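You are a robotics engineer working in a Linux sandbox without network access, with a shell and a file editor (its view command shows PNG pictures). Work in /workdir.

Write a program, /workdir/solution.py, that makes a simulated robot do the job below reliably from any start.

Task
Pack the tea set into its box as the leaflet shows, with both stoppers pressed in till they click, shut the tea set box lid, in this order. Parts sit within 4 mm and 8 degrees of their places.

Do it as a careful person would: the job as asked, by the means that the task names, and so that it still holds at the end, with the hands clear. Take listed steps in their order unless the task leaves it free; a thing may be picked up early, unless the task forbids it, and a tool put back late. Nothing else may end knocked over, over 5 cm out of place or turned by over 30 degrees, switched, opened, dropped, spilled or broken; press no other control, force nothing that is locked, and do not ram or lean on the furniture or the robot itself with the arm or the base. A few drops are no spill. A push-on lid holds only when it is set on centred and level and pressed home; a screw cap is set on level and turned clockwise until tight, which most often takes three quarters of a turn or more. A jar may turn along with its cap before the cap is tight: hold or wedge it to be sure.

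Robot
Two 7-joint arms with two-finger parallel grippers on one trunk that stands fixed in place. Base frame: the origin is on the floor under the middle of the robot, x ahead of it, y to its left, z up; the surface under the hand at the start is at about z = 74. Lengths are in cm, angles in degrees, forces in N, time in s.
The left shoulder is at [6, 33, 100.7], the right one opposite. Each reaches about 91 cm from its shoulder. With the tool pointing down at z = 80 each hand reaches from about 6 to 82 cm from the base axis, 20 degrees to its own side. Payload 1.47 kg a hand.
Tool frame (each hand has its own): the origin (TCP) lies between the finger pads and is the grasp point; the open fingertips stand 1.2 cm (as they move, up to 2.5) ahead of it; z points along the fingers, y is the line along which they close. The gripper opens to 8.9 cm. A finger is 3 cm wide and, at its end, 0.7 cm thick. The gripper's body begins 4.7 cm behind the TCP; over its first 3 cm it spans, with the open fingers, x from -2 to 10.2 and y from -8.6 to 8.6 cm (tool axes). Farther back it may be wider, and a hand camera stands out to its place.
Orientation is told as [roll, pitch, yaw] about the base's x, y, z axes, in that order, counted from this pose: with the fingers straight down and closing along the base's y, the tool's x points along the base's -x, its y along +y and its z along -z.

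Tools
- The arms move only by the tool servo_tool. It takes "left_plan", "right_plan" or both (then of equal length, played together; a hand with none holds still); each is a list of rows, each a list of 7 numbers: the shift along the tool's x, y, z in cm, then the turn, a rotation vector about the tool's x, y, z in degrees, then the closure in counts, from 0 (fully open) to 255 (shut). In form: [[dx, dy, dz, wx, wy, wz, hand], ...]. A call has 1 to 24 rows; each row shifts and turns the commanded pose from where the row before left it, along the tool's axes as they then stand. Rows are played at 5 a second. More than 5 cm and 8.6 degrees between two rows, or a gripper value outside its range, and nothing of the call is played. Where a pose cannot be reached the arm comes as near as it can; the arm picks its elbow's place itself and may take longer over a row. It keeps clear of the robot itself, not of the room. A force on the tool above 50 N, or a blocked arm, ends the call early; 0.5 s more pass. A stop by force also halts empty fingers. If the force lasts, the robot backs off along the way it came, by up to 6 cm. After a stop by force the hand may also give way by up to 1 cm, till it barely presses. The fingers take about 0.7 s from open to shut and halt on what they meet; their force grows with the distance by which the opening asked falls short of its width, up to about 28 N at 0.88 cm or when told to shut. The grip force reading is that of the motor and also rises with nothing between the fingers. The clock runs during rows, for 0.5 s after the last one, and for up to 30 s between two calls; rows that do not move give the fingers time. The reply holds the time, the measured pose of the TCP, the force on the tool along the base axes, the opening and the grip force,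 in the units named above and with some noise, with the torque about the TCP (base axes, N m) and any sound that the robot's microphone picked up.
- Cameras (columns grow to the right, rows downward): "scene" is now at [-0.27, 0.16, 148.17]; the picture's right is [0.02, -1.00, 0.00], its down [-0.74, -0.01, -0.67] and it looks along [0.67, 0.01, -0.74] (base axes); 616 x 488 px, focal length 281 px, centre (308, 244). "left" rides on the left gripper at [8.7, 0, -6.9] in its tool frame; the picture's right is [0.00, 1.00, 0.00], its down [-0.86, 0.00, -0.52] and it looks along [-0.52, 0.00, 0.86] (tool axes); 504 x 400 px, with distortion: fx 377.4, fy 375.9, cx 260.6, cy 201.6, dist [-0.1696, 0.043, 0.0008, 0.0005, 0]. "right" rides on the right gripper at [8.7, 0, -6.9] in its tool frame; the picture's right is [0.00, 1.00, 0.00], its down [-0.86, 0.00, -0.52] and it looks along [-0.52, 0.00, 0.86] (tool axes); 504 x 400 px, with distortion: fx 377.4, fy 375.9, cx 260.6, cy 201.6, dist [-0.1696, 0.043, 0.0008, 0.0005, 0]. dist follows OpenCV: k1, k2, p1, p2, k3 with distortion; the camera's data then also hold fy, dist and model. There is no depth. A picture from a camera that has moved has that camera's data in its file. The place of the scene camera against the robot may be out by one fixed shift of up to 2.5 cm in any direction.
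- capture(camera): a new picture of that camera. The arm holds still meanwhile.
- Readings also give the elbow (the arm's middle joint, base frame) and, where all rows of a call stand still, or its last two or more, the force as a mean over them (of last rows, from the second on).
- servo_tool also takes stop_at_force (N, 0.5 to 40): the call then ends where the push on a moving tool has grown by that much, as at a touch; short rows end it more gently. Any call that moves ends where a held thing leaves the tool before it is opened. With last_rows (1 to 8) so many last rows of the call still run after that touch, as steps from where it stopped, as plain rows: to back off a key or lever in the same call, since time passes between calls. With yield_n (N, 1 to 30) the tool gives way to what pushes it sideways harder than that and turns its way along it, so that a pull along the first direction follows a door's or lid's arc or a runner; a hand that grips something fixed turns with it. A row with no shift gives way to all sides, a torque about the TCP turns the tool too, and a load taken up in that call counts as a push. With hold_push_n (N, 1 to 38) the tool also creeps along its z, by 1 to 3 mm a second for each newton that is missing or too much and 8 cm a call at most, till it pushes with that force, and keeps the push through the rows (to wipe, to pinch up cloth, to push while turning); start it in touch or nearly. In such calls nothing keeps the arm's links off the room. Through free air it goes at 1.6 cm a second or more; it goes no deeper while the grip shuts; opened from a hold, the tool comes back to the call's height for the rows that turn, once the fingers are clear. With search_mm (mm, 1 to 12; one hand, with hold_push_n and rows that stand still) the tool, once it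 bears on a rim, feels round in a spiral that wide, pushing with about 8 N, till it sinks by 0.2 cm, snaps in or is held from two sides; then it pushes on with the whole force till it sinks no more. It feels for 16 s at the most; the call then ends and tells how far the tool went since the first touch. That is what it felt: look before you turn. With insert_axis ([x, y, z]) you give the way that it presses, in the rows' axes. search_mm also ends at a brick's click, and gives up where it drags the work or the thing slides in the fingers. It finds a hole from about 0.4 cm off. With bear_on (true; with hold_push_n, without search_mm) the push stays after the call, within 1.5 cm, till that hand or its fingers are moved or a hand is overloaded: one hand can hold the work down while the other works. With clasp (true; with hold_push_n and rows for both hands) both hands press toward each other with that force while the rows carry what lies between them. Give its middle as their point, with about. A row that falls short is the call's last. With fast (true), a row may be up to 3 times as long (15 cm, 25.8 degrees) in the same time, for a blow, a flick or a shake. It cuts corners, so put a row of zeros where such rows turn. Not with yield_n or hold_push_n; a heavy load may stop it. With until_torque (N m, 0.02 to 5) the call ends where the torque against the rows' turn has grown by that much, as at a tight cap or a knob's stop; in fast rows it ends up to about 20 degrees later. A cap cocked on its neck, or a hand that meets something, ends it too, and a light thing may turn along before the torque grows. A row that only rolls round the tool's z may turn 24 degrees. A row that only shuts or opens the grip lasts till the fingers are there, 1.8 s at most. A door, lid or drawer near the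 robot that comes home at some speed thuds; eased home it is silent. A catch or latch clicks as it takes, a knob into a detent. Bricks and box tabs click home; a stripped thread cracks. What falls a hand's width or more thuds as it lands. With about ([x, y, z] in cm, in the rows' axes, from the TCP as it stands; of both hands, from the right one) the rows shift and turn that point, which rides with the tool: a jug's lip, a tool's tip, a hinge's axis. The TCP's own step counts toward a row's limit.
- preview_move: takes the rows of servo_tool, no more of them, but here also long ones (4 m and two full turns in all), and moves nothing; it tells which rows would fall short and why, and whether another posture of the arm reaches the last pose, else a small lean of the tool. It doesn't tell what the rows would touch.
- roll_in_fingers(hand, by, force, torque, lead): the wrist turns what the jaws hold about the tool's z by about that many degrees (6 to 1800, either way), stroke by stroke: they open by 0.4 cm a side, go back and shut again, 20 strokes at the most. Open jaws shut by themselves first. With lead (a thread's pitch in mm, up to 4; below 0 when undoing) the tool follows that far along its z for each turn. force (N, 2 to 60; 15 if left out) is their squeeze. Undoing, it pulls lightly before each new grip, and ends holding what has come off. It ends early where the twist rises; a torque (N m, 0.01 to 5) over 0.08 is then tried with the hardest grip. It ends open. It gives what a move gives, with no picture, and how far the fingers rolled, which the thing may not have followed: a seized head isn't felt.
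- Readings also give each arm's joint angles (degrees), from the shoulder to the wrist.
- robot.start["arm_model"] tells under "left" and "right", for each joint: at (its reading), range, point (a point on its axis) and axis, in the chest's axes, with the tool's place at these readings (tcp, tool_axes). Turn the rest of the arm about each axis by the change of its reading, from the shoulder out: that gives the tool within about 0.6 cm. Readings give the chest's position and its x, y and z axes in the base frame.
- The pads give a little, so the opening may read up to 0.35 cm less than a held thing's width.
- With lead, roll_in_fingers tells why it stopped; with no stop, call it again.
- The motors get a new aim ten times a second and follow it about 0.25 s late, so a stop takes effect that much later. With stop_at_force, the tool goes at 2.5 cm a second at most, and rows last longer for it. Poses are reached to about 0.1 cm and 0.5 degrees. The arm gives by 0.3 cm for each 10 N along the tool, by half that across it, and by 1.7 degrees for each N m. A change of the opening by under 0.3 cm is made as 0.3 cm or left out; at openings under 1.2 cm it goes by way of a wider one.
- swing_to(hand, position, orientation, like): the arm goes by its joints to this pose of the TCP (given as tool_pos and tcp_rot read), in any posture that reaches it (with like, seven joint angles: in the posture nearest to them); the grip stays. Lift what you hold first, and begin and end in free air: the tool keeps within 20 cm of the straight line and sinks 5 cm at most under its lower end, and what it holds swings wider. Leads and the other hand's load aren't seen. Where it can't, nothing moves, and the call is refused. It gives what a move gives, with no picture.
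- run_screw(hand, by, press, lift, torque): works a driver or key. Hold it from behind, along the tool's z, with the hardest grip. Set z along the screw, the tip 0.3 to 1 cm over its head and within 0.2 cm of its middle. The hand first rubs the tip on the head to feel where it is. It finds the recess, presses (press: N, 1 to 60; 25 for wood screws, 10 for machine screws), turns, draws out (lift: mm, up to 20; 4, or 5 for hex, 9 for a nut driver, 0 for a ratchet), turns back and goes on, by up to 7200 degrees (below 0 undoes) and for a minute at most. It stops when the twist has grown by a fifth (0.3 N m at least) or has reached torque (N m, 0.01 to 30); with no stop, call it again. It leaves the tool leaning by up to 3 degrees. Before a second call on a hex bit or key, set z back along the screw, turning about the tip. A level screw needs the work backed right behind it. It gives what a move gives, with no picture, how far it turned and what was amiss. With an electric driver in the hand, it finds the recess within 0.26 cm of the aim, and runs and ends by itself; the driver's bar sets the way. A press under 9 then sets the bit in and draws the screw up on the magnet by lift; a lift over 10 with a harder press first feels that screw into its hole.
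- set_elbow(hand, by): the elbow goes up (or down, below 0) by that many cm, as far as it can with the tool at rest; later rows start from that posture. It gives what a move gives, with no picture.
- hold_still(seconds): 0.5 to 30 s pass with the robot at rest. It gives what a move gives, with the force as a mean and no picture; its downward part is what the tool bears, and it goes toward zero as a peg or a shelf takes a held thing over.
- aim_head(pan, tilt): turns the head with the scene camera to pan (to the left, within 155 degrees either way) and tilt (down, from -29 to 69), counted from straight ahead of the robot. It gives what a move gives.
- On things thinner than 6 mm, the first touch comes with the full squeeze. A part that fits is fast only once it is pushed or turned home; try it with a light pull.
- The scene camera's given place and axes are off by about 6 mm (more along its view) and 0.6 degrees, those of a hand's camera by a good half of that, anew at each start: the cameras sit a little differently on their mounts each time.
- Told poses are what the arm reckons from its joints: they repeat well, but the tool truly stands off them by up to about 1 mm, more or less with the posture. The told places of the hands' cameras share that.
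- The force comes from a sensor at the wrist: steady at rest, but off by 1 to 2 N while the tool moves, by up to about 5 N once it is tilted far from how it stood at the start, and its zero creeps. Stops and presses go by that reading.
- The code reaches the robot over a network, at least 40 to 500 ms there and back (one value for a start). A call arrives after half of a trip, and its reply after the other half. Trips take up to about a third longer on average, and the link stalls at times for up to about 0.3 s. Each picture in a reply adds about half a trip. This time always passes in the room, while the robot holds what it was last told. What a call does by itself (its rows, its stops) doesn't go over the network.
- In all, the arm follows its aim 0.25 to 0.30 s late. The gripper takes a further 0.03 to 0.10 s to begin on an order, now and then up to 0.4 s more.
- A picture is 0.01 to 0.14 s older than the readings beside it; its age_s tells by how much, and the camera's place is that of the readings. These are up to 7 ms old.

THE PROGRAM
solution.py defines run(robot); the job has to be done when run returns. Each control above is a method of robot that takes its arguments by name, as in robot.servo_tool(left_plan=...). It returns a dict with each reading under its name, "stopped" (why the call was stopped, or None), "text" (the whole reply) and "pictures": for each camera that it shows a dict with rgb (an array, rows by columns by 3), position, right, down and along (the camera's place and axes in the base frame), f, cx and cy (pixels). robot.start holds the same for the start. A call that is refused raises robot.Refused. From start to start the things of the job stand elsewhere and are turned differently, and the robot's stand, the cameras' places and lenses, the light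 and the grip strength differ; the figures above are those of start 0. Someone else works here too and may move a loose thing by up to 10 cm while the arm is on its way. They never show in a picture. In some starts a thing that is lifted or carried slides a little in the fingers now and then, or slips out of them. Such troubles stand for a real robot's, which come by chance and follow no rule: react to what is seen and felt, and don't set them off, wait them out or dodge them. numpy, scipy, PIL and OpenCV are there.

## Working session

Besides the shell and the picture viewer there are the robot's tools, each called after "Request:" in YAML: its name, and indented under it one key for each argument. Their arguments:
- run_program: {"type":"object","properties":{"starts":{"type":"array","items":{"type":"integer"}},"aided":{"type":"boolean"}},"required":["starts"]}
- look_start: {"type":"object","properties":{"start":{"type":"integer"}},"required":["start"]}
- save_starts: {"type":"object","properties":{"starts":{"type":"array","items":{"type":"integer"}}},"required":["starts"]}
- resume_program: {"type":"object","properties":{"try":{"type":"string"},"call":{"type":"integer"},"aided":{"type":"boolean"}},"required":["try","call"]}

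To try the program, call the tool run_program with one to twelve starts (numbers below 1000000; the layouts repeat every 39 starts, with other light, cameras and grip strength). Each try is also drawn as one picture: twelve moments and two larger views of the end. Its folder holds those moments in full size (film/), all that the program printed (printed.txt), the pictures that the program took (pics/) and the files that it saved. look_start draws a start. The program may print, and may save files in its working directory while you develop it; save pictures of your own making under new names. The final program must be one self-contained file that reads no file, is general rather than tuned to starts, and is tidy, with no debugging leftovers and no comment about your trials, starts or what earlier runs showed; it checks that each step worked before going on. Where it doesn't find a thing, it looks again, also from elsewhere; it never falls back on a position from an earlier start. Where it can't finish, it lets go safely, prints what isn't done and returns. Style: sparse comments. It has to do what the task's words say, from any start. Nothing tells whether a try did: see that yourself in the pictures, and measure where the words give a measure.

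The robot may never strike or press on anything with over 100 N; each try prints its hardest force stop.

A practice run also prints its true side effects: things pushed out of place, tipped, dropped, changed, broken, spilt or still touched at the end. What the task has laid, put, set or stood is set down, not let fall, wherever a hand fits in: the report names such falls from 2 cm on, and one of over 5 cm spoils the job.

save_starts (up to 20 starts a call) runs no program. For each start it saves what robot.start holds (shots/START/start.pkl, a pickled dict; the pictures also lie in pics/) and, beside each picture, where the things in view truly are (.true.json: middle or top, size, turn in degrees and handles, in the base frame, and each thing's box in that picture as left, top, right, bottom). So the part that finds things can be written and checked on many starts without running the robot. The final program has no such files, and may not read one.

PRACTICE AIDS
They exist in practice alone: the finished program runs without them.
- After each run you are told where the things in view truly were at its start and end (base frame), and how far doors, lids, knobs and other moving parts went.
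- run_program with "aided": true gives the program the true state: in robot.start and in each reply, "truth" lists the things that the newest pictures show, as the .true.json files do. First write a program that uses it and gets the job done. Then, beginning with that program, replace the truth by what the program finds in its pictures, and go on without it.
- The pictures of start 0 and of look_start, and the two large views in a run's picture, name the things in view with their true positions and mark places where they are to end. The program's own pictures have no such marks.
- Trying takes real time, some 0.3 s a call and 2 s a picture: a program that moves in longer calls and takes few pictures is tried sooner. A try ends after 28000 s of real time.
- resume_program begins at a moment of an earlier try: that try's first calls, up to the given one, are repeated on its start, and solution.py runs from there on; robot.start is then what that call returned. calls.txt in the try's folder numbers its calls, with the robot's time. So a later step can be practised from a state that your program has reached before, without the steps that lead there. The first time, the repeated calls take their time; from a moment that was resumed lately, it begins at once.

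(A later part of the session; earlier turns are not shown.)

```bash
cd /workdir; cat src/d_scene.py src/e_world.py
```

```text
# ---------------------------------------------------------------- the scene from the head

def box_solids(box, angle):
    """What of the box blocks the view."""
    lid, length, wall = lid_frame(box, angle), 2 * HALF_Y, 0.45
    across, deep = (-HALF_X, HALF_X), (0, LID_DEPTH)
    return [cuboid(box, across, (-HALF_Y, HALF_Y), (0, FOAM - 0.7)),
            cuboid(lid, across, (0, length), (LID_DEPTH - wall, LID_DEPTH)),
            cuboid(lid, across, (0, wall), deep), cuboid(lid, across, (length - wall, length), deep),
            cuboid(lid, (-HALF_X, wall - HALF_X), (0, length), deep),
            cuboid(lid, (HALF_X - wall, HALF_X), (0, length), deep)]


def box_corners(box, angle):
    return (apply(box, grid((-HALF_X, HALF_X), (-HALF_Y, HALF_Y), (0, RIM))),
            apply(lid_frame(box, angle), grid((-HALF_X, HALF_X), (0, 2 * HALF_Y), (0, LID_DEPTH))))


def box_coloured(view):
    tone = view.tone
    return ((tone[..., 0] < -0.45) | (tone[..., 1] > 0.5)) & (tone[..., 2] > 3.4)


def box_drawn(view, box, angle):
    drawn = np.zeros(view.covered.shape, np.uint8)
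    for corners in box_corners(box, angle):
        view.paint(corners, drawn)
    return drawn > 0


def find_box(view, near=None):
    """The box's pose and lid's angle that best cover the picture's red and yellow, and how well they do."""
    labels, count = ndimage.label(ndimage.binary_opening(ndimage.binary_fill_holes(box_coloured(view)), iterations=2))
    if near is None:
        yellow, red = (np.bincount(labels[where], minlength=count + 2)[1:]
                       for where in (view.tone[..., 1] > 0.6, view.tone[..., 0] < -0.6))
        mask = labels == np.minimum(10 * yellow, red).argmax() + 1
    else:
        pieces = np.isin(labels, labels[box_drawn(view, near, 0) & (labels > 0)])
        mask = ndimage.binary_fill_holes(ndimage.binary_closing(pieces, iterations=16))
    if not mask.any():
        return frame(), LID_OPEN, 0.0

    def mismatch(x, angle):
        drawn = box_drawn(view, frame((x[0], x[1], TABLE), x[2]), angle)
        return -np.count_nonzero(mask & drawn) / np.count_nonzero(mask | drawn)

    def settle(seed, angle):
        options = dict(initial_simplex=seed + np.diag([4, 4, 12, 0])[:, :3], xatol=0.1, fatol=0.002)
        result = minimize(mismatch, seed, angle, method='Nelder-Mead', options=options)
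        return frame((*result.x[:2], TABLE), result.x[2]), angle, -result.fun

    if near is None:
        x, y, _ = view.point_at(np.argwhere(mask).mean(0)[::-1], TABLE + 8)[0]
        fits = [settle((x + 7 * sin(a), y - 7 * cos(a), a), LID_OPEN) for a in range(0, 360, 30)]
    else:
        fits = [settle((*near[:2, 3], yaw_of(near)), angle) for angle in (0, LID_POISED, LID_OPEN)]
    return max(fits, key=lambda found: found[2])


def find_table(view, box):
    """Where the table ends toward the robot and on the left."""
    def darkening(points, columns):
        light = np.median(view.sample(view.project(points), outside=0)[:, 2].reshape(-1, columns), 1)
        return ((light[:-4] - light[4:]) * (light[4:] > 0)).argmax() + 2

    xs, ys = np.arange(box[0, 3] - 10, 12, -0.5), np.arange(box[1, 3] + 22, box[1, 3] + 65, 0.5)
    front = xs[darkening(grid(xs, np.linspace(-40, 35, 40), [TABLE]), 40)]
    return front, ys[darkening(grid(ys, front + np.linspace(2, 25, 20), [TABLE])[:, [1, 0, 2]], 20)]


def find_leaflet(view, box, back):
    """The leaflet that stands along the table's back: with its y toward the wall."""
    edges = outline(LEAFLET, 2)
    best = np.array([back - 13, box[1, 3], -90])
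    for steps in ((np.arange(-5, 4.1), np.arange(-62, 63), (-3, 0, 3)), [np.arange(-1.5, 1.6, 0.5)] * 3):
        options = best + grid(*steps)
        poses = np.array([frame((x, y, TABLE), a) for x, y, a in options])
        pixels, normals = on_screen(view, edges, poses)
        inside, outside = view.sample(pixels - 1.5 * normals), view.sample(pixels + 1.5 * normals)
        step = np.clip(inside[..., 2] - outside[..., 2], -0.05, 0.2) * (norm(inside[..., :2]) < 0.15)
        step[(norm(inside[..., :2]) > 0.4) | (norm(outside[..., :2]) > 0.4)] = 0.03
        best = options[np.nan_to_num(step).mean(1).argmax()]
    return frame((*best[:2], TABLE), best[2])


# ---------------------------------------------------------------- what is known of the table

def within(point, parts):
    return any(norm((point - top)[:2]) < r + 0.7 for part in parts for top, r in part.columns())


class World:
    SHAPE = (100, 150)
    CORNER = np.array([15, -75])

    def __init__(self):
        self.box, self.angle, self.parts = frame(), LID_OPEN, []
        self.standing, self.room = [], []
        self.in_doubt, self.checked = False, False      # whether the head has to look at the box, or just has
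        self.mirages = []       # (kind, place) where the fingers found nothing
        self.cells = grid(*map(np.arange, self.SHAPE), [TABLE]) + [*self.CORNER, 0]
        self.seen = np.zeros(len(self.cells))
        self.bare = np.zeros(len(self.cells), bool)
        self.clutter = np.full(self.SHAPE, 99.0)

    def furnish(self, scene):
        self.front, self.left = find_table(scene, self.box)
        back = self.front + TABLE_DEPTH
        self.leaflet = find_leaflet(scene, self.box, back)
        # The strip beyond the leaflet, where other leaflets stand, is kept clear as well.
        along = (-22, 90) if self.leaflet[1, 3] < self.box[1, 3] else (-90, 22)
        self.standing = [cuboid(self.leaflet @ frame(LEAFLET[0] * [0, 1, 0], (-30, 0, 0)), along, (-0.7, 20), (0, 31.5))]
        self.room = [cuboid(frame(), (self.front, back), (-150, self.left), (0, TABLE)),
                     cuboid(frame(), (back - 1, 200), (-200, 200), (0, 250))]

    def solids(self):
        return box_solids(self.box, self.angle) + self.standing

    def on_table(self, points, margin=0.0):
        """Whether points lie on the open table, off the box and the leaflet."""
        local, behind = apply(inverse(self.box), points), apply(inverse(self.leaflet), points)
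        return ((points[..., 0] > self.front + margin) & (points[..., 0] < self.front + TABLE_DEPTH - 4)
                & (points[..., 1] < self.left - margin) & (points[..., 1] > self.box[1, 3] - 62)
                & ((np.abs(local[..., 0]) > HALF_X + margin) | (np.abs(local[..., 1]) > HALF_Y + margin))
                & ((np.abs(behind[..., 0]) > 21) | (behind[..., 1] < -9 - margin)))

    def in_box(self, point):
        return bool((np.abs(apply(inverse(self.box), point)[:2]) < [HALF_X, HALF_Y]).all())

    def loose(self, kind=None):
        return [part for part in self.parts if part.seat is None and kind in (None, part.kind)]

    def filling(self, seat):
        return next((part for part in self.parts if part.seat is seat), None)

    def empty_seats(self):
        return [seat for seat in SEATS if not self.filling(seat)]

    def ready_for(self, seat):
        return all(empty.kind is not seat.host for empty in self.empty_seats())

    def missing(self):
        return Counter(seat.kind for seat in SEATS) - Counter(part.kind for part in self.parts if part.sure)

    def seat_pose(self, seat):
        host = next((s for s in SEATS if s.kind is seat.host), None)
        return (self.seat_pose(host) if host else self.box) @ frame(seat.at)

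    def set_box(self, box):
        for part in self.parts:
            if part.seat:
                part.pose = box @ inverse(self.box) @ part.pose
        self.box = box

    def gaps(self, centres, radii, others, ignore=None):
        """For each set of balls, its least distance from anything in the room."""
        rim = [cuboid(self.box, x, y, (0, RIM)) for x, y in (
            ((-HALF_X, HALF_X), (-HALF_Y, 0.4 - HALF_Y)), ((-HALF_X, 0.4 - HALF_X), (-HALF_Y, HALF_Y)),
            ((HALF_X - 0.4, HALF_X), (-HALF_Y, HALF_Y)))]
        foam = cuboid(self.box, (-HALF_X, HALF_X), (-HALF_Y, HALF_Y), (0, FOAM))
        gap = np.full(centres.shape[:-1], np.inf)
        for planes in self.solids()[1:] + self.room + rim + [foam]:
            d = np.maximum(centres @ planes[:, :3].T - planes[:, 3], 0)
            gap = np.minimum(gap, np.einsum('...i,...i', d, d))
        gap = np.sqrt(gap)
        low = centres[..., 2] - radii < TABLE + 15
        points = centres[low]
        index = np.clip((points[:, :2] - self.CORNER).round().astype(int), 0, np.subtract(self.SHAPE, 1))
        near = np.hypot(self.clutter[tuple(index.T)], np.maximum(points[:, 2] - TABLE - 4.6, 0))
        for part in self.parts:
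            for top, r in part.columns() if part is not ignore else ():
                d = points - top
                near = np.minimum(near, np.hypot(np.maximum(np.hypot(d[:, 0], d[:, 1]) - r, 0), np.maximum(d[:, 2], 0)))
        gap[low] = np.minimum(gap[low], near)
        lower, upper = centres.min((0, 1)), centres.max((0, 1))
        for ball in others[norm(others[:, :3] - np.clip(others[:, :3], lower, upper)) < others[:, 3] + 10]:
            d = centres - ball[:3]
            gap = np.minimum(gap, np.sqrt(np.einsum('...i,...i', d, d)) - ball[3])
        return (gap - radii).min(-1)

    def in_view(self, view, cells):
        """Whether a part at each of these places would show well."""
        shown = view.depth(cells) < 48
        for offset in circle(2.2, 1.5, 4):
            shown[shown] = view.shows(cells[shown] + offset)
        return shown

    def note(self, view):
        """Enter what a picture shows: the parts on the table, and where it is bare."""
        guesses = [(kind, pose) for kind, pose in blobs(view) if self.on_table(pose[:3, 3]) and view.depth(pose[:3, 3]) < 50]
        expected = [part for part in self.loose()
                    if self.on_table(part.at) and not part.toppled and self.in_view(view, part.at[None])[0]]
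        sightings = [one for one in judge(view, guesses + [(part.kind, part.pose) for part in expected])
                     if self.on_table(one.pose[:3, 3], 0.5)
                     and not within(one.pose[:3, 3], [part for part in self.parts if part.toppled])
                     and all(kind is not one.kind or norm(at - one.pose[:3, 3]) > 1.5 for kind, at in self.mirages)]
        found = []
        for group in detect(view, sightings):
            best = group[0]
            part = min((p for p in self.loose() if p not in found), key=lambda p: norm(p.at - best.pose[:3, 3]), default=None)
            if part is None or norm(part.at - best.pose[:3, 3]) > 2.5:
                if (best.shown < 0.85 and best.score < 0.7) or (best.score < 0.6 and not self.missing()[best.kind]):
                    continue
                part = Part(best.kind, best.pose)
                self.parts.append(part)
            self.update(part, view, group)
            found.append(part)
        self.seen += self.in_view(view, self.cells)
        for part in expected:
            if part not in found:
                part.trust -= 0.25
                gone = view.scale(part.at) > 0.4 * part.weight and likeness(view, part.kind, part.pose)[0] < 0.12
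                if gone or part.trust < 0:
                    self.forget(part, 14 if part.sure else 0)
        self.bare |= view.shows(self.cells) & (norm(view.sample(view.project(self.cells))[:, :2]) < 0.09)
        for part in self.loose():
            for top, r in part.columns():
                self.bare |= norm((self.cells - top)[:, :2]) < r + 1.5 + 0.5 * (top[2] - TABLE)
        taken = ndimage.binary_opening((self.on_table(self.cells, 1.5) & ~self.bare).reshape(self.SHAPE), np.ones((3, 3)))
        taken[0, 0] = True
        self.clutter = np.maximum(ndimage.distance_transform_edt(~taken) - 1, 0)

    def update(self, part, view, sightings):
        weight = max(one.shown for one in sightings)**2 * float(view.scale(part.at))
        for one in sightings:
            part.votes[one.kind] = part.votes.get(one.kind, 0) + one.score * weight**2
        kind = max(part.votes, key=part.votes.get)
        pose, score = next(((one.pose, one.score) for one in sightings if one.kind is kind), (None, 0))
        if pose is None:
            part.trust -= 0.25
            return
        if kind is not part.kind or norm(pose[:3, 3] - part.at) > 1.0:
            part.kind, part.trust, part.weight, part.turn_weight = kind, 0, 0, 0
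        part.trust = min(part.trust + score - 0.3, 1.5)
        if weight > 0.8 * part.weight:
            part.pose, part.weight = frame(pose[:3, 3], yaw_of(pose if kind is SCOOP else part.pose)), weight
        if len(kind.marks):
            turned, clarity = turn_of(view, kind, pose)
            if clarity * weight > part.turn_weight:
                part.pose, part.turn_weight = frame(part.at, yaw_of(turned)), clarity * weight

    def strays(self, views, kind):
        """Places where the pictures show the colour of this kind, but no known part."""
        points = [pose[:3, 3] for view in views for floor, there in ((TABLE, self.on_table), (TABLE + FOAM, self.in_box))
                  for other, pose in blobs(view, floor)
                  if other.colour == kind.colour and there(pose[:3, 3]) and view.depth(pose[:3, 3]) < 50]
        return [point for point in points if not within(point, [part for part in self.parts if part.sure])]

    def forget(self, part, radius):
        """The part is not where it was: the table around has to be looked at again."""
        if part in self.parts:
            self.parts.remove(part)
        self.seen[norm((self.cells - part.at)[:, :2]) < radius] = 0

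    def free_spots(self, part):
        """Places on the table with room for the part, the roomiest and nearest first."""
        free = self.bare & self.on_table(self.cells, 1) & (self.seen >= 1)
        for other in self.parts:
            for top, r in other.columns() if other is not part else ():
                free &= norm((self.cells - top)[:, :2]) > r
        local = apply(inverse(self.box), self.cells)
        free &= (np.abs(local[:, 0]) > HALF_X + 3) | (local[:, 1] < -HALF_Y - 3) | (local[:, 1] > 30)
        room = ndimage.distance_transform_edt(free.reshape(self.SHAPE)).ravel() - part.kind.extent
        cost = 0.25 * np.maximum(self.cells[:, 0] - 55, 0) + 0.03 * norm(self.cells - part.at) - np.minimum(room, 4)
        spots = []
        for i in np.flatnonzero(room > 1.5)[np.argsort(cost[room > 1.5])]:
            if len(spots) < 14 and all(norm(self.cells[i] - spot) > 9 for spot in spots):
                spots.append(self.cells[i])
        return spots
```

```bash
cd /workdir; cat src/f_plan.py
```

```text
# ---------------------------------------------------------------- planning

TAB_GAPE = 4.8
LEANS = (0, 20, 70, 90)     # at which a toppled part is let go, the first that can be reached
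TILTS = np.array([0, 12, 24, 36, 48, 60, -12.0])
TRUNK = np.array([(x, y, z, 8) for x, y in ((6, 33), (6, -33), (2, 0)) for z in (78, 88, 98)], float)


def hand_balls(opening, load):
    """The hand with what it holds, and with the leeway that each of its pieces needs."""
    balls = np.r_[finger_balls(opening), BODY_BALLS]
    balls[:, 3] += np.clip(0.12 * (-1 - balls[:, 2]), 0, 1)
    return np.r_[balls, np.c_[apply(load.pose, load.kind.hull), np.full(len(load.kind.hull), 0.05)]] if load else balls


def grip_state(kind, pose, heading, tilt):
    """Tool states at which the pads bear on the part at the height of its contact."""
    s, c = np.abs(sin(tilt)) + 1e-6, cos(tilt)
    h = np.maximum(kind.contact - kind.tips, 1.2 * s)
    x = np.minimum(h / (2 * s) - 1.5, 0) * np.sign(tilt)
    z = tip_ahead(kind.width) - np.where(h < 3 * s, h / 2, h - 1.5 * s) / c
    states = np.c_[np.zeros((len(tilt), 3)), heading, tilt]
    R = tool_frame(states)
    return shifted(states, apply(pose, (0, 0, kind.contact)) - R[:, :3, 0] * x[:, None] - R[:, :3, 2] * z[:, None])


@dataclass
class Way:
    """How one arm takes a part and where it brings it."""
    cost: float
    arm: Arm
    take: np.ndarray
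    put: np.ndarray
    short: float                # how far over its place the part has to be let go


@dataclass
class LidMove:
    """A pinch on the sides of the lid's tab, about which the lid pivots as it is led."""
    cost: float
    arm: Arm
    stance: np.ndarray          # heading against the box, and the tab's place across the pad
    angles: np.ndarray
    tilts: np.ndarray
    shy: float = 0              # by how much the fingers stay back, after they touched the lid
    give: np.ndarray = field(default_factory=lambda: np.zeros(2))       # how far they yield in the lid's plane
    idle: np.ndarray = None     # the force that the free hand reads

    def state(self, box, angle):
        order = np.argsort(self.angles)
        options = np.array([[*self.stance, np.interp(angle, self.angles[order], self.tilts[order])]])
        state = backed_off(pinch_states(box, angle, options)[0], self.shy)
        return self.arm.chain.unwound(shifted(state, lid_frame(box, angle)[:3, :2] @ self.give))

    def reversed(self):
        return replace(self, angles=self.angles[::-1], tilts=self.tilts[::-1])


def pinch(point, heading, width, options):
    """States that have the point just behind the fingertips, for options (turn, place across the pad, tilt)."""
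    states = np.c_[np.zeros((len(options), 3)), heading + options[:, 0], options[:, 2]]
    R = tool_frame(states)
    return shifted(states, point - R[:, :3, 0] * options[:, 1:2] - R[:, :3, 2] * (tip_ahead(width) - 0.5))


def pinch_states(box, angle, options):
    return pinch(apply(lid_frame(box, angle), TAB), yaw_of(box), TAB_WIDTH, options)


def upright_tilt(held):
    """The tool's tilt at which a part, given by its pose in the tool frame, stands upright."""
    return np.degrees(np.arctan2(held[0, 2], -held[2, 2]))


def lazy_path(length, passable, budget):
    """A short path from node 0 to node 1, for which only so many edges are tried."""
    length, known = length + 0.8, {}
    while len(known) < budget:
        before, path = dijkstra(length, indices=0, return_predecessors=True)[1], [1]
        while path[0] > 0:
            path.insert(0, int(before[path[0]]))
        if path[0] < 0:
            break
        for i, j in itertools.pairwise(path):
            if (i, j) not in known:
                known[i, j] = passable(i, j)
            if not known[i, j]:
                for node in (i, j):
                    longer = length[node] > 0.7 * length[i, j]
                    length[node, longer] += 0.05
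                    length[longer, node] += 0.05
                length[i, j] = np.inf
                break
        else:
            return path
    return None


@contextmanager
def moved(part, pose):
    was, part.pose = part.pose, pose
    try:
        yield
    finally:
        part.pose = was


class Planner:
    def __init__(self, world, arms):
        self.world, self.arms = world, arms
        self.parked = {arm: arm.balls(arm.posture_at(arm.home)) for arm in arms}
        self.holds = {}         # the arms that hold the lid, with the room they take up
        self.setbacks = []      # (arm, state) at which something went wrong
        self.random = np.random.default_rng(0)

    def robot_balls(self, arm):
        return np.vstack([TRUNK] + [taken for other, taken in {**self.parked, **self.holds}.items() if other is not arm])

    def hand_room(self, arm, poses, opening, load, ignore=None):
        balls = hand_balls(opening, load)
        return self.world.gaps(apply(poses, balls[:, :3]), balls[:, 3], self.robot_balls(arm), ignore)

    def link_room(self, arm, joints):
        return self.world.gaps(*arm.chain.balls(joints), self.robot_balls(arm)[len(TRUNK):]) - 1

    def room(self, arm, states, opening, load=None, ignore=None, least=0.0):
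        """The clearance at each state, negative where it collides or is out of reach."""
        gap = self.hand_room(arm, tool_frame(states), opening, load, ignore)
        free = np.flatnonzero(gap > least)
        if len(free):
            joints, reached = arm.chain.solve(states[free])
            gap[free] = np.where(reached, np.minimum(gap[free], self.link_room(arm, joints)), -1)
        return gap

    def route(self, arm, goal):
        """Postures from where the arm is to the goal, with a free swing from each to the next."""
        ends = np.array([arm.state, arm.chain.unwound(goal)])
        stops = [arm.posture, arm.posture_at(ends[1])]

        def clearance(joints, poses):
            return np.minimum(self.hand_room(arm, poses, arm.opening, arm.load), self.link_room(arm, joints))

        end_poses = np.array([stop[1] for stop in stops])
        slack = clearance(np.array([stop[0] for stop in stops]), end_poses) - 0.15

        def needed(poses):
            away = norm(((poses[:, None] - end_poses) * [4, 4, 4, 1]).reshape(len(poses), 2, 16))
            return np.minimum((slack + 0.15 * away).min(1), 1.5)

        def free(a, b):
            joints, poses = arm.chain.sweep(a, b)
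            path = poses[:, :3, 3]
            return (norm(path - np.linspace(path[0], path[-1], len(path))).max() < 17
                    and path[:, 2].min() > min(path[0, 2], path[-1, 2]) - 4
                    and (clearance(joints, poses) > needed(poses)).all())

        if free(*stops):
            return stops[1:]
        lid = cuboid(lid_frame(self.world.box, self.world.angle), (-HALF_X - 5, HALF_X + 5), (-9, 2 * HALF_Y + 4), (0, LID_DEPTH))
        for count, shyness in ((150, 0.1), (300, 0.03), (0, 0), (500, 0)):
            states = np.vstack([self.waypoints(ends, count, arm.load is not None), *arm.trail[-12:] * (arm.load is None)])
            states = states[self.room(arm, states, arm.opening, arm.load) > needed(tool_frame(states))]
            nodes = stops + list(zip(arm.chain.solve(states)[0], tool_frame(states)) if len(states) else ())
            joints, places = np.array([node[0] for node in nodes]), np.r_[ends, states][:, :3]
            length = np.abs(joints[:, None] - joints).max(2) + 0.02 * norm(places[:, None] - places)
            length += 20 * ~np.array([in_sight(place, places, [lid]) for place in places])
            # A load is carried low, where a slip does least harm.
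            height = np.maximum(places[:, 2] - ends[0, 2] - 1, 0) * shyness * (arm.load is not None)
            if path := lazy_path(length * (1 + height[:, None] + height), lambda i, j: free(nodes[i], nodes[j]), 300 + count):
                return [nodes[k] for k in path[1:]]
        raise Mishap('no free way for the hand')

    def waypoints(self, ends, count, level):
        share = self.random.random((count, 1))
        turned = np.clip(share + self.random.normal(0, 0.6, (count, 1)), 0, 1)
        nodes = ends[0] + np.c_[share, share, share, turned, turned] * (ends[1] - ends[0])
        noise = self.random.normal(size=(count, 5)) * self.random.choice([3, 8, 18], (count, 1))
        noise[:, 2] = np.abs(noise[:, 2]) * self.random.choice([0.2, 1.3], count)
        nodes += noise * [1, 1, 1, 2, 0 if level else 1]
        near = [move for end in ends for d in (1.5, 3, 5, 9, 15, 24, 34) for move in (shifted(end, UP * d), backed_off(end, d))]
        return np.r_[nodes[nodes[:, 0] > 24], near]

    def misgivings(self, arm, states):
        return 3 * sum(norm((states - state) * [1, 1, 1, 0.1, 0.15]) < 3.5 for other, state in self.setbacks if other is arm)

    def grips(self, arm, part, pose, may_drop):
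        """For each heading and tilt: the tool state, its cost, and how far it has to stay above."""
        kind = part.kind
        options = grid(list(kind.askew), TILTS)
        states = arm.chain.unwound(grip_state(kind, pose, yaw_of(pose) + options[:, 0], options[:, 1]))
        cost, short = np.repeat([*kind.askew.values()], len(TILTS)) + 0.0, np.zeros(len(states))
        for height in (HOVER, 2.5, 1.2, 0.9, 0.6, 0.3, 0):
            alive = np.flatnonzero(np.isfinite(cost) & (short == 0))
            if len(alive):
                lifted = shifted(states[alive], UP * height)
                gap = self.room(arm, lifted, part.gape, ignore=part)
                if height < 1:
                    gap = np.minimum(gap, self.hand_room(arm, tool_frame(lifted), kind.width, None, part))
                stop = (gap <= 0.08) & (height < 0.7) & may_drop
                short[alive[stop]] = height + 0.3
                cost[alive] += np.where(stop | (gap > 0.08), -0.25 * np.clip(gap, 0, 1.5), np.inf)
        wrist = norm(backed_off(states, 24.7)[:, :3] - arm.chain.shoulder)
        twist = np.abs(states[:, 3] - arm.chain.azimuth(states))
        cost += (0.025 * np.abs(options[:, 1]) + 2 * short + 0.08 * np.maximum(wrist - 58, 0)
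                 + 0.02 * np.maximum(twist - 130, 0))
        cost += np.inf if part.toppled else self.misgivings(arm, states)
        shape = (-1, len(TILTS))
        return states.reshape(*shape, 5), cost.reshape(shape), short.reshape(shape)

    def way(self, part, target, arms):
        """The best way to bring the part to the target pose in one grip, or None."""
        kind, ways = part.kind, []
        askew = np.array(list(kind.askew))
        mismatch = np.where(wrap(askew[:, None] - askew, kind.period or 15) == 0, 0, np.inf)
        for arm in arms:
            takes, taking, shy = self.grips(arm, part, part.pose, not self.world.on_table(part.at))
            if np.isfinite(taking).any():
                puts, putting, short = self.grips(arm, part, target, kind not in STOPPERS)
                away = np.abs(takes - arm.state)
                taking += 0.002 * away[..., 3] + 0.3 * (away[..., 3:].max(-1) > 8) + 0.4 * (norm(arm.state - arm.home) < 5)
                cost = taking[:, None] + putting + mismatch[..., None] + 0.003 * np.abs(takes[:, None, :, 3] - puts[..., 3])
                a, b, t = np.unravel_index(cost.argmin(), cost.shape)
                if np.isfinite(cost[a, b, t]):
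                    take, put = shifted(takes[a, t], UP * shy[a, t]), shifted(puts[b, t], UP * shy[a, t])
                    ways.append(Way(cost[a, b, t], arm, take, put, max(short[b, t] - shy[a, t], 0)))
        return min(ways, key=lambda way: way.cost, default=None)

    def taking_cost(self, part, arms):
        return min(self.grips(arm, part, part.pose, False)[1].min() for arm in arms)

    def staging(self, part, arms, seat):
        """A place on the table to which these arms can bring the part, and from which it can be packed."""
        world = self.world
        takers = [arm for arm in arms if self.taking_cost(part, [arm]) < np.inf]
        for spot, turn in itertools.product(world.free_spots(part) if takers else (), range(0, part.kind.period or 1, 45)):
            target = frame(spot, yaw_of(world.box) + turn)
            if all(norm(state[:2] - spot[:2]) > 4 for _, state in self.setbacks) and self.way(part, target, takers):
                with self.supposing(LID_OPEN, {}), moved(part, target):
                    if self.way(part, world.seat_pose(seat), self.arms):
                        return target
        return None

    def righting(self, part, arms):
        """The best way to set a toppled part on its foot or else to lay it within reach, or None."""
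        kind, axis = part.kind, part.pose[:3, 2]
        options = grid(range(0, 360, 180 if norm(axis[:2]) > 0.15 else 30), (-0.9, 0, 0.9), np.arange(-42, 70, 6))
        grips = pinch(apply(part.pose, UP * kind.belly), bearing(axis), part.width, options)
        places = np.array([(*spot, heading) for spot in self.world.free_spots(part) for heading in range(0, 360, 30)])

        def costs(arm, states, slack):
            gap = np.minimum(*(self.room(arm, shifted(states, UP * h), part.gape, ignore=part) for h in (slack, HOVER)))
            return np.where(gap > 0.1, self.misgivings(arm, states) - np.minimum(gap, 1), np.inf)

        for lean in LEANS if len(places) and part.toppled else ():
            ways = []
            for arm in arms:
                takes = arm.chain.unwound(grips)
                for take, taking in zip(takes, costs(arm, takes, 0) + np.abs(options[:, 1]) + 0.02 * np.abs(takes[:, 4] - 12)):
                    held = inverse(tool_frame(take)) @ part.pose
                    tilt = upright_tilt(held) - np.copysign(lean, upright_tilt(held))
                    if taking < np.inf and -44 < tilt < 70 and taking < 1 + min((way.cost for way in ways), default=9):
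                        puts = np.c_[0 * places[:, :3], places[:, 3], np.full(len(places), tilt)]
                        poses = tool_frame(puts) @ held
                        body = apply(poses, kind.body[::4])
                        puts = arm.chain.unwound(shifted(puts, places[:, :3] - np.c_[body.mean(1)[:, :2], body[..., 2].min(1)]))
                        outward = (poses[:, :2, 2] * (places[:, :2] - arm.chain.shoulder[:2])).sum(1)
                        cost = (taking + costs(arm, puts, 0.6) + 0.02 * abs(tilt - 12) + 0.05 * outward
                                + norm((puts - take)[:, :4] * [0.04, 0.04, 0, 0.008]) + np.linspace(0, 1.5, len(places)))
                        ways += [Way(cost.min(), arm, take, puts[cost.argmin()], 0)] * bool(cost.min() < np.inf)
            if ways:
                return min(ways, key=lambda way: way.cost)
        return None

    def towing(self, part, arms):
        """For a scoop that lies across the reach: an arm, and the states in which its shut fingers tow it.

        They hook one end round, or, where they cannot get behind it, stroke it nearer by its top.
        """
        def unhindered(poses):
            middle = apply(poses, grid(np.linspace(-4.5, 4.5, 5), [0], [2.5]))
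            return poses[np.minimum.accumulate(self.world.gaps(middle, np.full(5, 1.2), TRUNK, part)) > 0]

        options = []
        for end, arm in itertools.product((1, -1), arms if part.kind is SCOOP else ()):
            far = np.sign(part.pose[:3, 1] @ (part.at - arm.chain.shoulder))
            poses, costs = unhindered(np.array([part.pose @ frame((-5 * end, 0, 0), -far * end * a) @ frame((5 * end, 0, 0))
                                                for a in range(0, 56, 5)])), []
            for pose in poses:
                with moved(part, pose):
                    costs.append(min(self.taking_cost(part, [arm]), 5))
            paths = [(np.mean(costs[last - 2:last + 2]) + 0.1 * last, apply(poses[:last + 1], [(4 * end, 2 * far, 1.5)])[:, 0], 1.15)
                     for last in range(3, len(poses)) if costs[last] < 5]
            if len(unhindered(part.pose[None] @ frame((0, -2.2 * far, 0)))):
                paths.append((9, apply(part.pose, [(4 * end, (0.8 - d) * far, 1.5) for d in range(5)]), 0.7))
            for cost, path, dip in paths:
                if (states := self.towing_states(part, arm, path, dip)) is not None:
                    options.append((cost + self.misgivings(arm, states[1]), arm, states))
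        return min(options, key=lambda option: option[0])[1:] if options else None

    def towing_states(self, part, arm, path, dip):
        """States that lower the near face of the shut fingers onto the path and lead it along, or None."""
        tilts, path = np.arange(14, 53, 2), np.r_[path[:1] + UP * HOVER, path]
        face = np.c_[0 * tilts - 1.5, 0 * tilts, tip_ahead(0) - dip / cos(tilts)]
        for swivel in (0, 20, -20, 40, -40):
            states = np.c_[np.zeros((len(tilts), 3)), 0 * tilts + bearing(part.at - arm.chain.shoulder) + swivel, tilts]
            states = np.array([shifted(states, point - apply(tool_frame(states), face[:, None])[:, 0]) for point in path])
            free = self.room(arm, states.reshape(-1, 5), 0, ignore=part).reshape(len(path), -1) > 0.1
            choice = np.where(free, np.abs(tilts - 34), np.inf).argmin(1)
            if free.any(1).all() and np.abs(np.diff(tilts[choice])).max() < 7:
                return states[np.arange(len(path)), choice]
        return None

    @contextmanager
    def supposing(self, angle, holds):
        before = self.world.angle, self.holds
        self.world.angle, self.holds = angle, holds
        try:
            yield
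        finally:
            self.world.angle, self.holds = before

    def lid_move(self, arms, start, end):
        """The best way for one of these arms to lead the lid from one angle to another, or None."""
        tilts, angles = np.arange(-20, 91, 4), np.linspace(start, end, 10)
        options, change = grid((90, -90), (-1.2, -0.95, -0.5, 0, 0.5, 0.95), tilts), np.abs(tilts[:, None] - tilts)
        moves = []
        for arm in arms:
            history, costs = [], options[:, 1].reshape(-1, len(tilts))**4
            for angle in angles:
                states = arm.chain.unwound(pinch_states(self.world.box, angle, options))
                with self.supposing(angle, {}):
                    gap = self.room(arm, states, TAB_GAPE)
                    if angle in (start, end):
                        gap[self.room(arm, backed_off(states, HOVER), TAB_GAPE) < 0.1] = -1
                reach = np.maximum(norm(backed_off(states, 24.7)[:, :3] - arm.chain.shoulder) - 58, 0)
                here = 0.015 * reach + 1.5 * np.maximum(0.5 - gap, 0) + self.misgivings(arm, states)
                here = np.where(gap > 0.12, here, np.inf).reshape(costs.shape)
                total = costs[:, None, :] + np.where(change < 13, 0.003 * change**2, np.inf)
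                history.append(total.argmin(2))
                costs = total.min(2) + here
            if np.isfinite(costs).any():
                row, column = np.unravel_index(costs.argmin(), costs.shape)
                columns = [column]
                for choice in history[:0:-1]:
                    columns.insert(0, choice[row, columns[0]])
                moves.append(LidMove(costs.min(), arm, options[row * len(tilts), :2], angles, tilts[columns]))
        return min(moves, key=lambda move: move.cost, default=None)

    def lid_moves(self, arms, end):
        """Moves after which one of these arms has the lid at this angle; it may change hands where it is poised."""
        start = self.world.angle
        if direct := self.lid_move(arms, start, end):
            return [direct]
        relay = [self.lid_move(self.arms, start, LID_POISED), self.lid_move(arms, LID_POISED, end)]
        return relay if all(relay) else []

    def lowerings(self):
        """Ways to get the lid out of the way: its moves, the angle, and the arm that holds it there."""
        for arm, angle in itertools.product(self.arms, (20, 45)):
            if moves := self.lid_moves([arm], angle):
                yield moves, angle, {arm: arm.balls(arm.posture_at(moves[-1].state(self.world.box, angle)))}
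```

```bash
cd /workdir; sed -n 1,330p src/g_job.py
```

```text
# ---------------------------------------------------------------- the job

RESETTINGS = 2      # how often a part that does not sit well is put in anew
YIELDING = 0.03     # cm by which the hand gives way to the lid for each N


class Packer:
    def __init__(self, robot):
        self.robot, self.world = robot, World()
        self.arms = [Arm(robot, side) for side in SIDES]
        self.planner = Planner(self.world, self.arms)
        self.head_error, self.origins, self.resettings, self.lowering = np.zeros(3), {}, Counter(), []
        self.recent = []        # the views since a part was last taken
        self.fell = {}          # where a part of each kind has last left the hand by itself

    def free_arms(self):
        return [arm for arm in self.arms if arm not in self.planner.holds]

    # Moving and looking

    def go(self, arm, goal, opening=None):
        opening = arm.opening if opening is None else opening
        arm.grip(min(opening, arm.opening))
        for posture in self.planner.route(arm, goal):
            stopped = arm.swing(posture)
            if stopped or norm(arm.pose[:3, 3] - posture[1][:3, 3]) > 1.5:
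                raise Mishap(f'the {arm.side} hand did not arrive: {stopped}')
        arm.grip(opening)

    def park(self, arm):
        if norm(arm.state[:3] - arm.home[:3]) > 3:
            self.go(arm, arm.home)

    def travel(self, arm, goal, opening=None):
        for other in self.free_arms():
            if other is not arm:
                self.park(other)
        self.go(arm, goal, opening)

    def look(self, arm):
        view = arm.look()
        view.solids = self.world.solids()
        for holder, balls in self.planner.holds.items():
            if holder is not arm:
                view.cover_balls(balls[:, :3], balls[:, 3] - 1.5)
        self.recent = self.recent[-40:] + [view]
        return view

    def viewpoints(self, arm, targets, distance):
        """Free states, at random, from which the hand's camera looks at the targets."""
        random = self.planner.random
        states = np.c_[np.zeros((len(targets), 3)), random.uniform(-180, 180, len(targets)),
                       random.choice([0, 15, 31, 31, 45, 60, 75], len(targets))]
        camera = tool_frame(states) @ CAMERA
        states = arm.chain.unwound(shifted(states, targets - distance * camera[:, :3, 2] - camera[:, :3, 3]))
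        states = states[(states[:, 2] > TABLE + 11) & (np.abs(states[:, 3] - arm.chain.azimuth(states)) < 150)]
        return states[self.planner.room(arm, states, OPEN, least=3) > 3] if len(states) else states

    def imagine(self, arm, state):
        return arm.wide_view.but(pose=tool_frame(state) @ CAMERA, solids=self.world.solids())

    def look_from_head(self):
        picture = self.robot.capture(camera='scene')['pictures']['scene']
        scene = View(picture, np.median(View(picture).tone[..., :2], (0, 1)))
        scene.pose = frame(self.head_error) @ scene.told
        return scene

    def spot_box(self):
        """Find the open box with the head's camera, which is turned if it has to be."""
        for aim in (None, (0, 45), (25, 45), (-25, 45), (0, 30)):
            if aim:
                self.robot.aim_head(pan=aim[0], tilt=aim[1])
            scene = self.look_from_head()
            box, _, match = find_box(scene)
            if match > 0.75:
                return scene, box
        raise Mishap('the open box was not found')

    def prepare(self):
        for arm in self.arms[::-1]:
            arm.swing(arm.posture_at(arm.home))
            arm.wide_view = arm.look()
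        scene, box = self.spot_box()
        self.world.box = box
        self.world.furnish(scene)
        views = []
        for arm in self.arms:
            views += self.calibrate(arm)
            self.head_error = self.world.box[:3, 3] - box[:3, 3]
            scene.pose = frame(self.head_error) @ scene.told
            self.world.furnish(scene)
        for view in views:
            view.solids = self.world.solids()
            self.world.note(view)

    def calibrate(self, arm):
        """Look at the box from several sides, to find both it and how the camera sits on the hand."""
        world, views, boxes, headings = self.world, [], [], []
        for distance in (36, 21, 33, 21, 30, 36):
            targets = apply(world.box, self.planner.random.uniform((-9, -8, FOAM), (9, 3, FOAM), (400, 3)))
            edges = apply(world.box, BOX_EDGES[::8, 0])

            def merit(state):
                new = min((abs(wrap(state[3] - other)) for other in headings), default=0)
                return np.sqrt(self.imagine(arm, state).shows(edges).mean()) * (60 + new) - 0.3 * abs(state[4] - 20)

            state = max(self.viewpoints(arm, targets, distance), key=merit, default=None)
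            if state is None:
                continue
            self.travel(arm, state, OPEN)
            view = self.look(arm)
            view.solids = view.solids[1:]
            box, agree = find_pockets(view, world.box, 1.2 if views else 4.5)
            if agree > 0.4:
                world.box = box
                views.append(view)
                boxes.append(box)
                headings.append(state[3])
            if len(views) == 4:
                break
        if len(views) < 2:
            raise Mishap(f'the {arm.side} camera could not make out the box')
        arm.eye, world.box = fit_mount(views, boxes)
        around = apply(world.box, outline(rectangle(-23, 23, -16, 11, 0), 1, True)[:, 0])
        tints = np.vstack([view.sample(view.project(around[view.shows(around)]))[:, :2] for view in views])
        arm.balance = np.nanmedian(tints, 0)
        for view in views:
            view.tone[..., :2] -= arm.balance
        return views

    def survey(self, enough, passes=1):
        """Look over the table till enough() holds or nothing is left to see."""
        world = self.world
        for _ in range(20):
            doubtful = [part.at for part in world.loose() if not part.sure and world.missing()[part.kind]]
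            wanted = np.vstack([world.cells[(world.seen < passes) & world.on_table(world.cells, 2)][::3], *doubtful * 60])
            if enough() or not len(wanted):
                break
            options = []
            for arm in self.free_arms():
                targets = self.planner.random.choice(wanted, 450)
                for state in self.viewpoints(arm, targets, 35 if passes == 1 else 27)[:90]:
                    effort = 150 + norm((state - arm.state) * [1, 1, 1, 0.2, 0.4]) + 0.7 * abs(state[4] - 31)
                    gain = world.in_view(self.imagine(arm, state), wanted).sum()
                    options.append((gain / effort, arm, state))
            merit, arm, state = max(options, key=lambda option: option[0], default=(0, None, None))
            if merit == 0:
                break
            self.travel(arm, state, OPEN)
            world.note(self.look(arm))
        return enough()

    def close_up(self, point, distance=22, besides=()):
        """A picture of a place from near by: from above, or from another side than these views."""
        def effort(arm, state):
            along = (tool_frame(state) @ CAMERA)[:3, 2]
            askew = max((100 * along @ view.pose[:3, 2] for view in besides), default=0.5 * abs(state[4] - 31))
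            return norm((state - arm.state) * [1, 1, 1, 0.2, 0.4]) + 4 * askew

        options = [(arm, state) for arm in self.free_arms()
                   for state in self.viewpoints(arm, np.tile(point, (300, 1)), distance)
                   if self.world.in_view(self.imagine(arm, state), point[None])[0]]
        if not options:
            raise Mishap('no hand can get a close look')
        arm, state = min(options, key=lambda option: effort(*option))
        self.travel(arm, state, OPEN)
        return self.look(arm)

    def refit_box(self, view, load=None):
        world, covered = self.world, view.covered.copy()
        for part in world.parts + [load] * bool(load):
            view.paint(apply(part.pose, part.kind.hull), covered, grow=3)
        view = view.but(covered=covered, solids=view.solids[1:])
        if view.shows(apply(world.box, BOX_EDGES[:, 0])).sum() > 30:
            box, agree = follow_box(view, world.box)
            if agree > 0.5:
                world.set_box(box)
                world.checked = False
            elif agree < 0.35 and not world.checked:
                world.in_doubt = True
                raise Mishap('the box is not where it was')

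    def check_box(self):
        """See from the head where the box stands and at which angle its lid rests."""
        world = self.world
        for arm in self.arms:
            self.park(arm)
        box, world.angle, match = find_box(self.look_from_head(), world.box)
        if match > 0.8 and norm(twist(inverse(world.box) @ box) * [1, 1, 0, 0, 0, 0.3]) > 1:
            world.set_box(box)
        world.in_doubt, world.checked = False, True

    # Taking and putting

    def reach_for(self, part, target):
        """Bring a hand over the part and look at it from there. Gives the way to move it."""
        for looks in range(4):
            way = self.planner.way(part, target, self.free_arms())
            if way is None:
                raise Mishap(f'no grip for the {part.kind.name}')
            hover = shifted(way.take, UP * HOVER)
            if looks and norm((way.arm.state - hover) * [1, 1, 1, 0.06, 0.06]) < 1.5:
                break
            self.travel(way.arm, hover, part.gape)
            if looks < 3:
                self.inspect(self.look(way.arm), part)
        return way

    def inspect(self, view, part):
        kind = part.kind
        if not self.world.on_table(part.at):
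            self.measure(view, part, 0.02)
            return
        sightings = judge(view, [(other, part.pose) for other in KINDS if other.colour == kind.colour])
        if sightings:
            part.weight = 0
            self.world.update(part, view, sightings)
        if not any(one.kind is kind and one.score > 0.35 for one in sightings):
            self.world.forget(part, 14)
            self.world.note(view)
        if part.kind is not kind or part not in self.world.parts:
            raise Mishap(f'the {kind.name} is not where it was seen')

    def take(self, part, way):
        arm, kind, world = way.arm, part.kind, self.world
        arm.align(shifted(way.take, UP * 3))
        if arm.line(way.take, 0.5, stop_at_force=6) and arm.state[2] > way.take[2] + 0.3:
            self.give_way(arm, way.take, f'the fingers met something at the {kind.name}')
        arm.grip(part.width - SQUEEZE)
        width = float(arm.read('opening'))
        if not part.width - 0.6 < width < part.width + 0.5:
            if world.on_table(part.at):
                world.mirages += [(kind, part.at)] * (width < arm.opening + 0.2)
                world.forget(part, 14)
            arm.grip(part.gape)
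            self.give_way(arm, way.take, f'the fingers missed the {kind.name}')
        tool = arm.pose
        across = (part.at - tool[:3, 3]) @ tool[:3, 1] * tool[:3, 1]
        turn = wrap(arm.state[3] - yaw_of(part.pose), 180) if kind is SCOOP else 0
        arm.load = Part(kind, inverse(tool) @ frame(-across) @ part.pose @ frame(turn=turn))
        world.parts.remove(part)
        self.origins[arm], self.recent = (part, way), []
        if stopped := arm.line(shifted(way.take, UP * HOVER), 1.0):
            raise Mishap(f'lifting the {kind.name} was stopped: {stopped}')

    def give_way(self, arm, state, reason):
        self.planner.setbacks.append((arm, state))
        arm.line(shifted(arm.state, UP * (state[2] + HOVER - arm.state[2])))
        raise Mishap(reason)

    def sight_load(self, arm, jolted):
        """Measure how the held part sits in the fingers. Gives the picture and the part's pose."""
        view, tool, load = self.look(arm), arm.pose, arm.load
        kind, width = load.kind, float(arm.read('opening'))
        if not arm.holds_load():
            raise Mishap(f'the {kind.name} slipped out of the fingers')
        tip = tip_ahead(width)
        fingers = [cuboid(tool, (-1.55, 1.55), y, (tip - 5, tip + 0.05))
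                   for y in ((width / 2, width / 2 + 1.3), (-width / 2 - 1.3, -width / 2))]
        close, pose = view.but(covered=0 * view.covered, solids=fingers), tool @ load.pose
        pads, turn = frame(apply(pose, UP * kind.contact), arm.state[3]), bool(kind.period)
        rough = fit_part(close, kind, pose, (0.5, 0.1, 0.5, 1, 5, 0), (1.0, 0.5, 0.2), False, pads)[0]
        firm, slid = (fit_part(close, kind, start, (0.08, 0.05, 0.05, 0.3, 1 + 2 * jolted, 2 * turn), (0.25, 0.15, 0.1), True, pads)
                      for start in (pose, rough))
        pose, agree = slid if slid[1] > firm[1] + 0.15 else firm
        if agree > 0.4:
            load.pose = inverse(tool) @ pose
        return view, Part(kind, tool @ load.pose)

    def aim(self, arm, target, heading):
        """The state at which the held part stands upright at the target."""
        held, period = arm.load.pose, arm.load.kind.period
        state = np.array([0, 0, 0, heading, upright_tilt(held)])
        if period:
            state[3] += wrap(yaw_of(target) - yaw_of(tool_frame(state) @ held), period)
        return shifted(state, target[:3, 3] - (tool_frame(state) @ held)[:3, 3])

    def put(self, way, seat):
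        """Lower the held part into its seat, feeling past any rim that it meets."""
        arm, world, kind = way.arm, self.world, seat.kind
        arm.sounds, nudge = '', np.zeros(3)
        for attempt in range(5):
            self.refit_box(*self.sight_load(arm, attempt > 0))
            target = world.seat_pose(seat)
            if seat.host:
                host = next(part for part in world.parts if part.kind is seat.host)
                target[:2, 3] = apply(host.pose, seat.at)[:2]
            goal = shifted(self.aim(arm, target, way.put[3]), nudge)
            goal[2] = max(goal[2], way.put[2] + way.short - (0.1 if way.short else 1))
            depth = 1.0 if seat.host else FOAM - seat.at[2]
            if stopped := arm.align(shifted(goal, UP * (depth + 0.5 - way.short))):
                raise Mishap(f'lowering the {kind.name} was stopped: {stopped}')
            margin = 0.45 if kind in STOPPERS or way.short else 0.2
            away = self.feel_down(arm, shifted(goal, UP * margin), apply(target, UP * depth))
            if away is not None:
                nudge += 0.16 * away
            elif self.press_home(arm, goal):
                part = Part(kind, target, seat=seat)
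                self.release(arm, part)
                return part
            arm.line(shifted(goal, UP * HOVER), 1.0)
        self.give_way(arm, goal, f'the {kind.name} does not go into its place')

    def feel_down(self, arm, goal, mouth):
        """Go down to the goal. If the load bears on a rim on the way, gives the way off that rim."""
        free = arm.wrench(mouth)
        if arm.line(goal, 0.25, stop_at_force=3.5):
            arm.line(shifted(arm.state, -0.25 * UP))
        force, torque = arm.wrench(mouth) - free
        if arm.state[2] < goal[2] + 0.2 and force[2] < 1 + 0.7 * norm(force[:2]):
            return None
        away = force * [1, 1, 0] + np.cross(torque, UP) / arm.load.kind.extent
        return away / max(norm(away), 0.3)

    def press_home(self, arm, goal):
        if arm.load.kind not in STOPPERS:
            arm.line(goal, 0.25, stop_at_force=2)
            return True
        for force in (13, 19, 25):
            if 'snap' not in arm.sounds:
                arm.line(shifted(goal, -UP * force / 8), 0.15, stop_at_force=force)
        return 'snap' in arm.sounds

    def release(self, arm, part):
        self.world.parts.append(part)
        arm.let_go()

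    def measure(self, view, part, rise):
```

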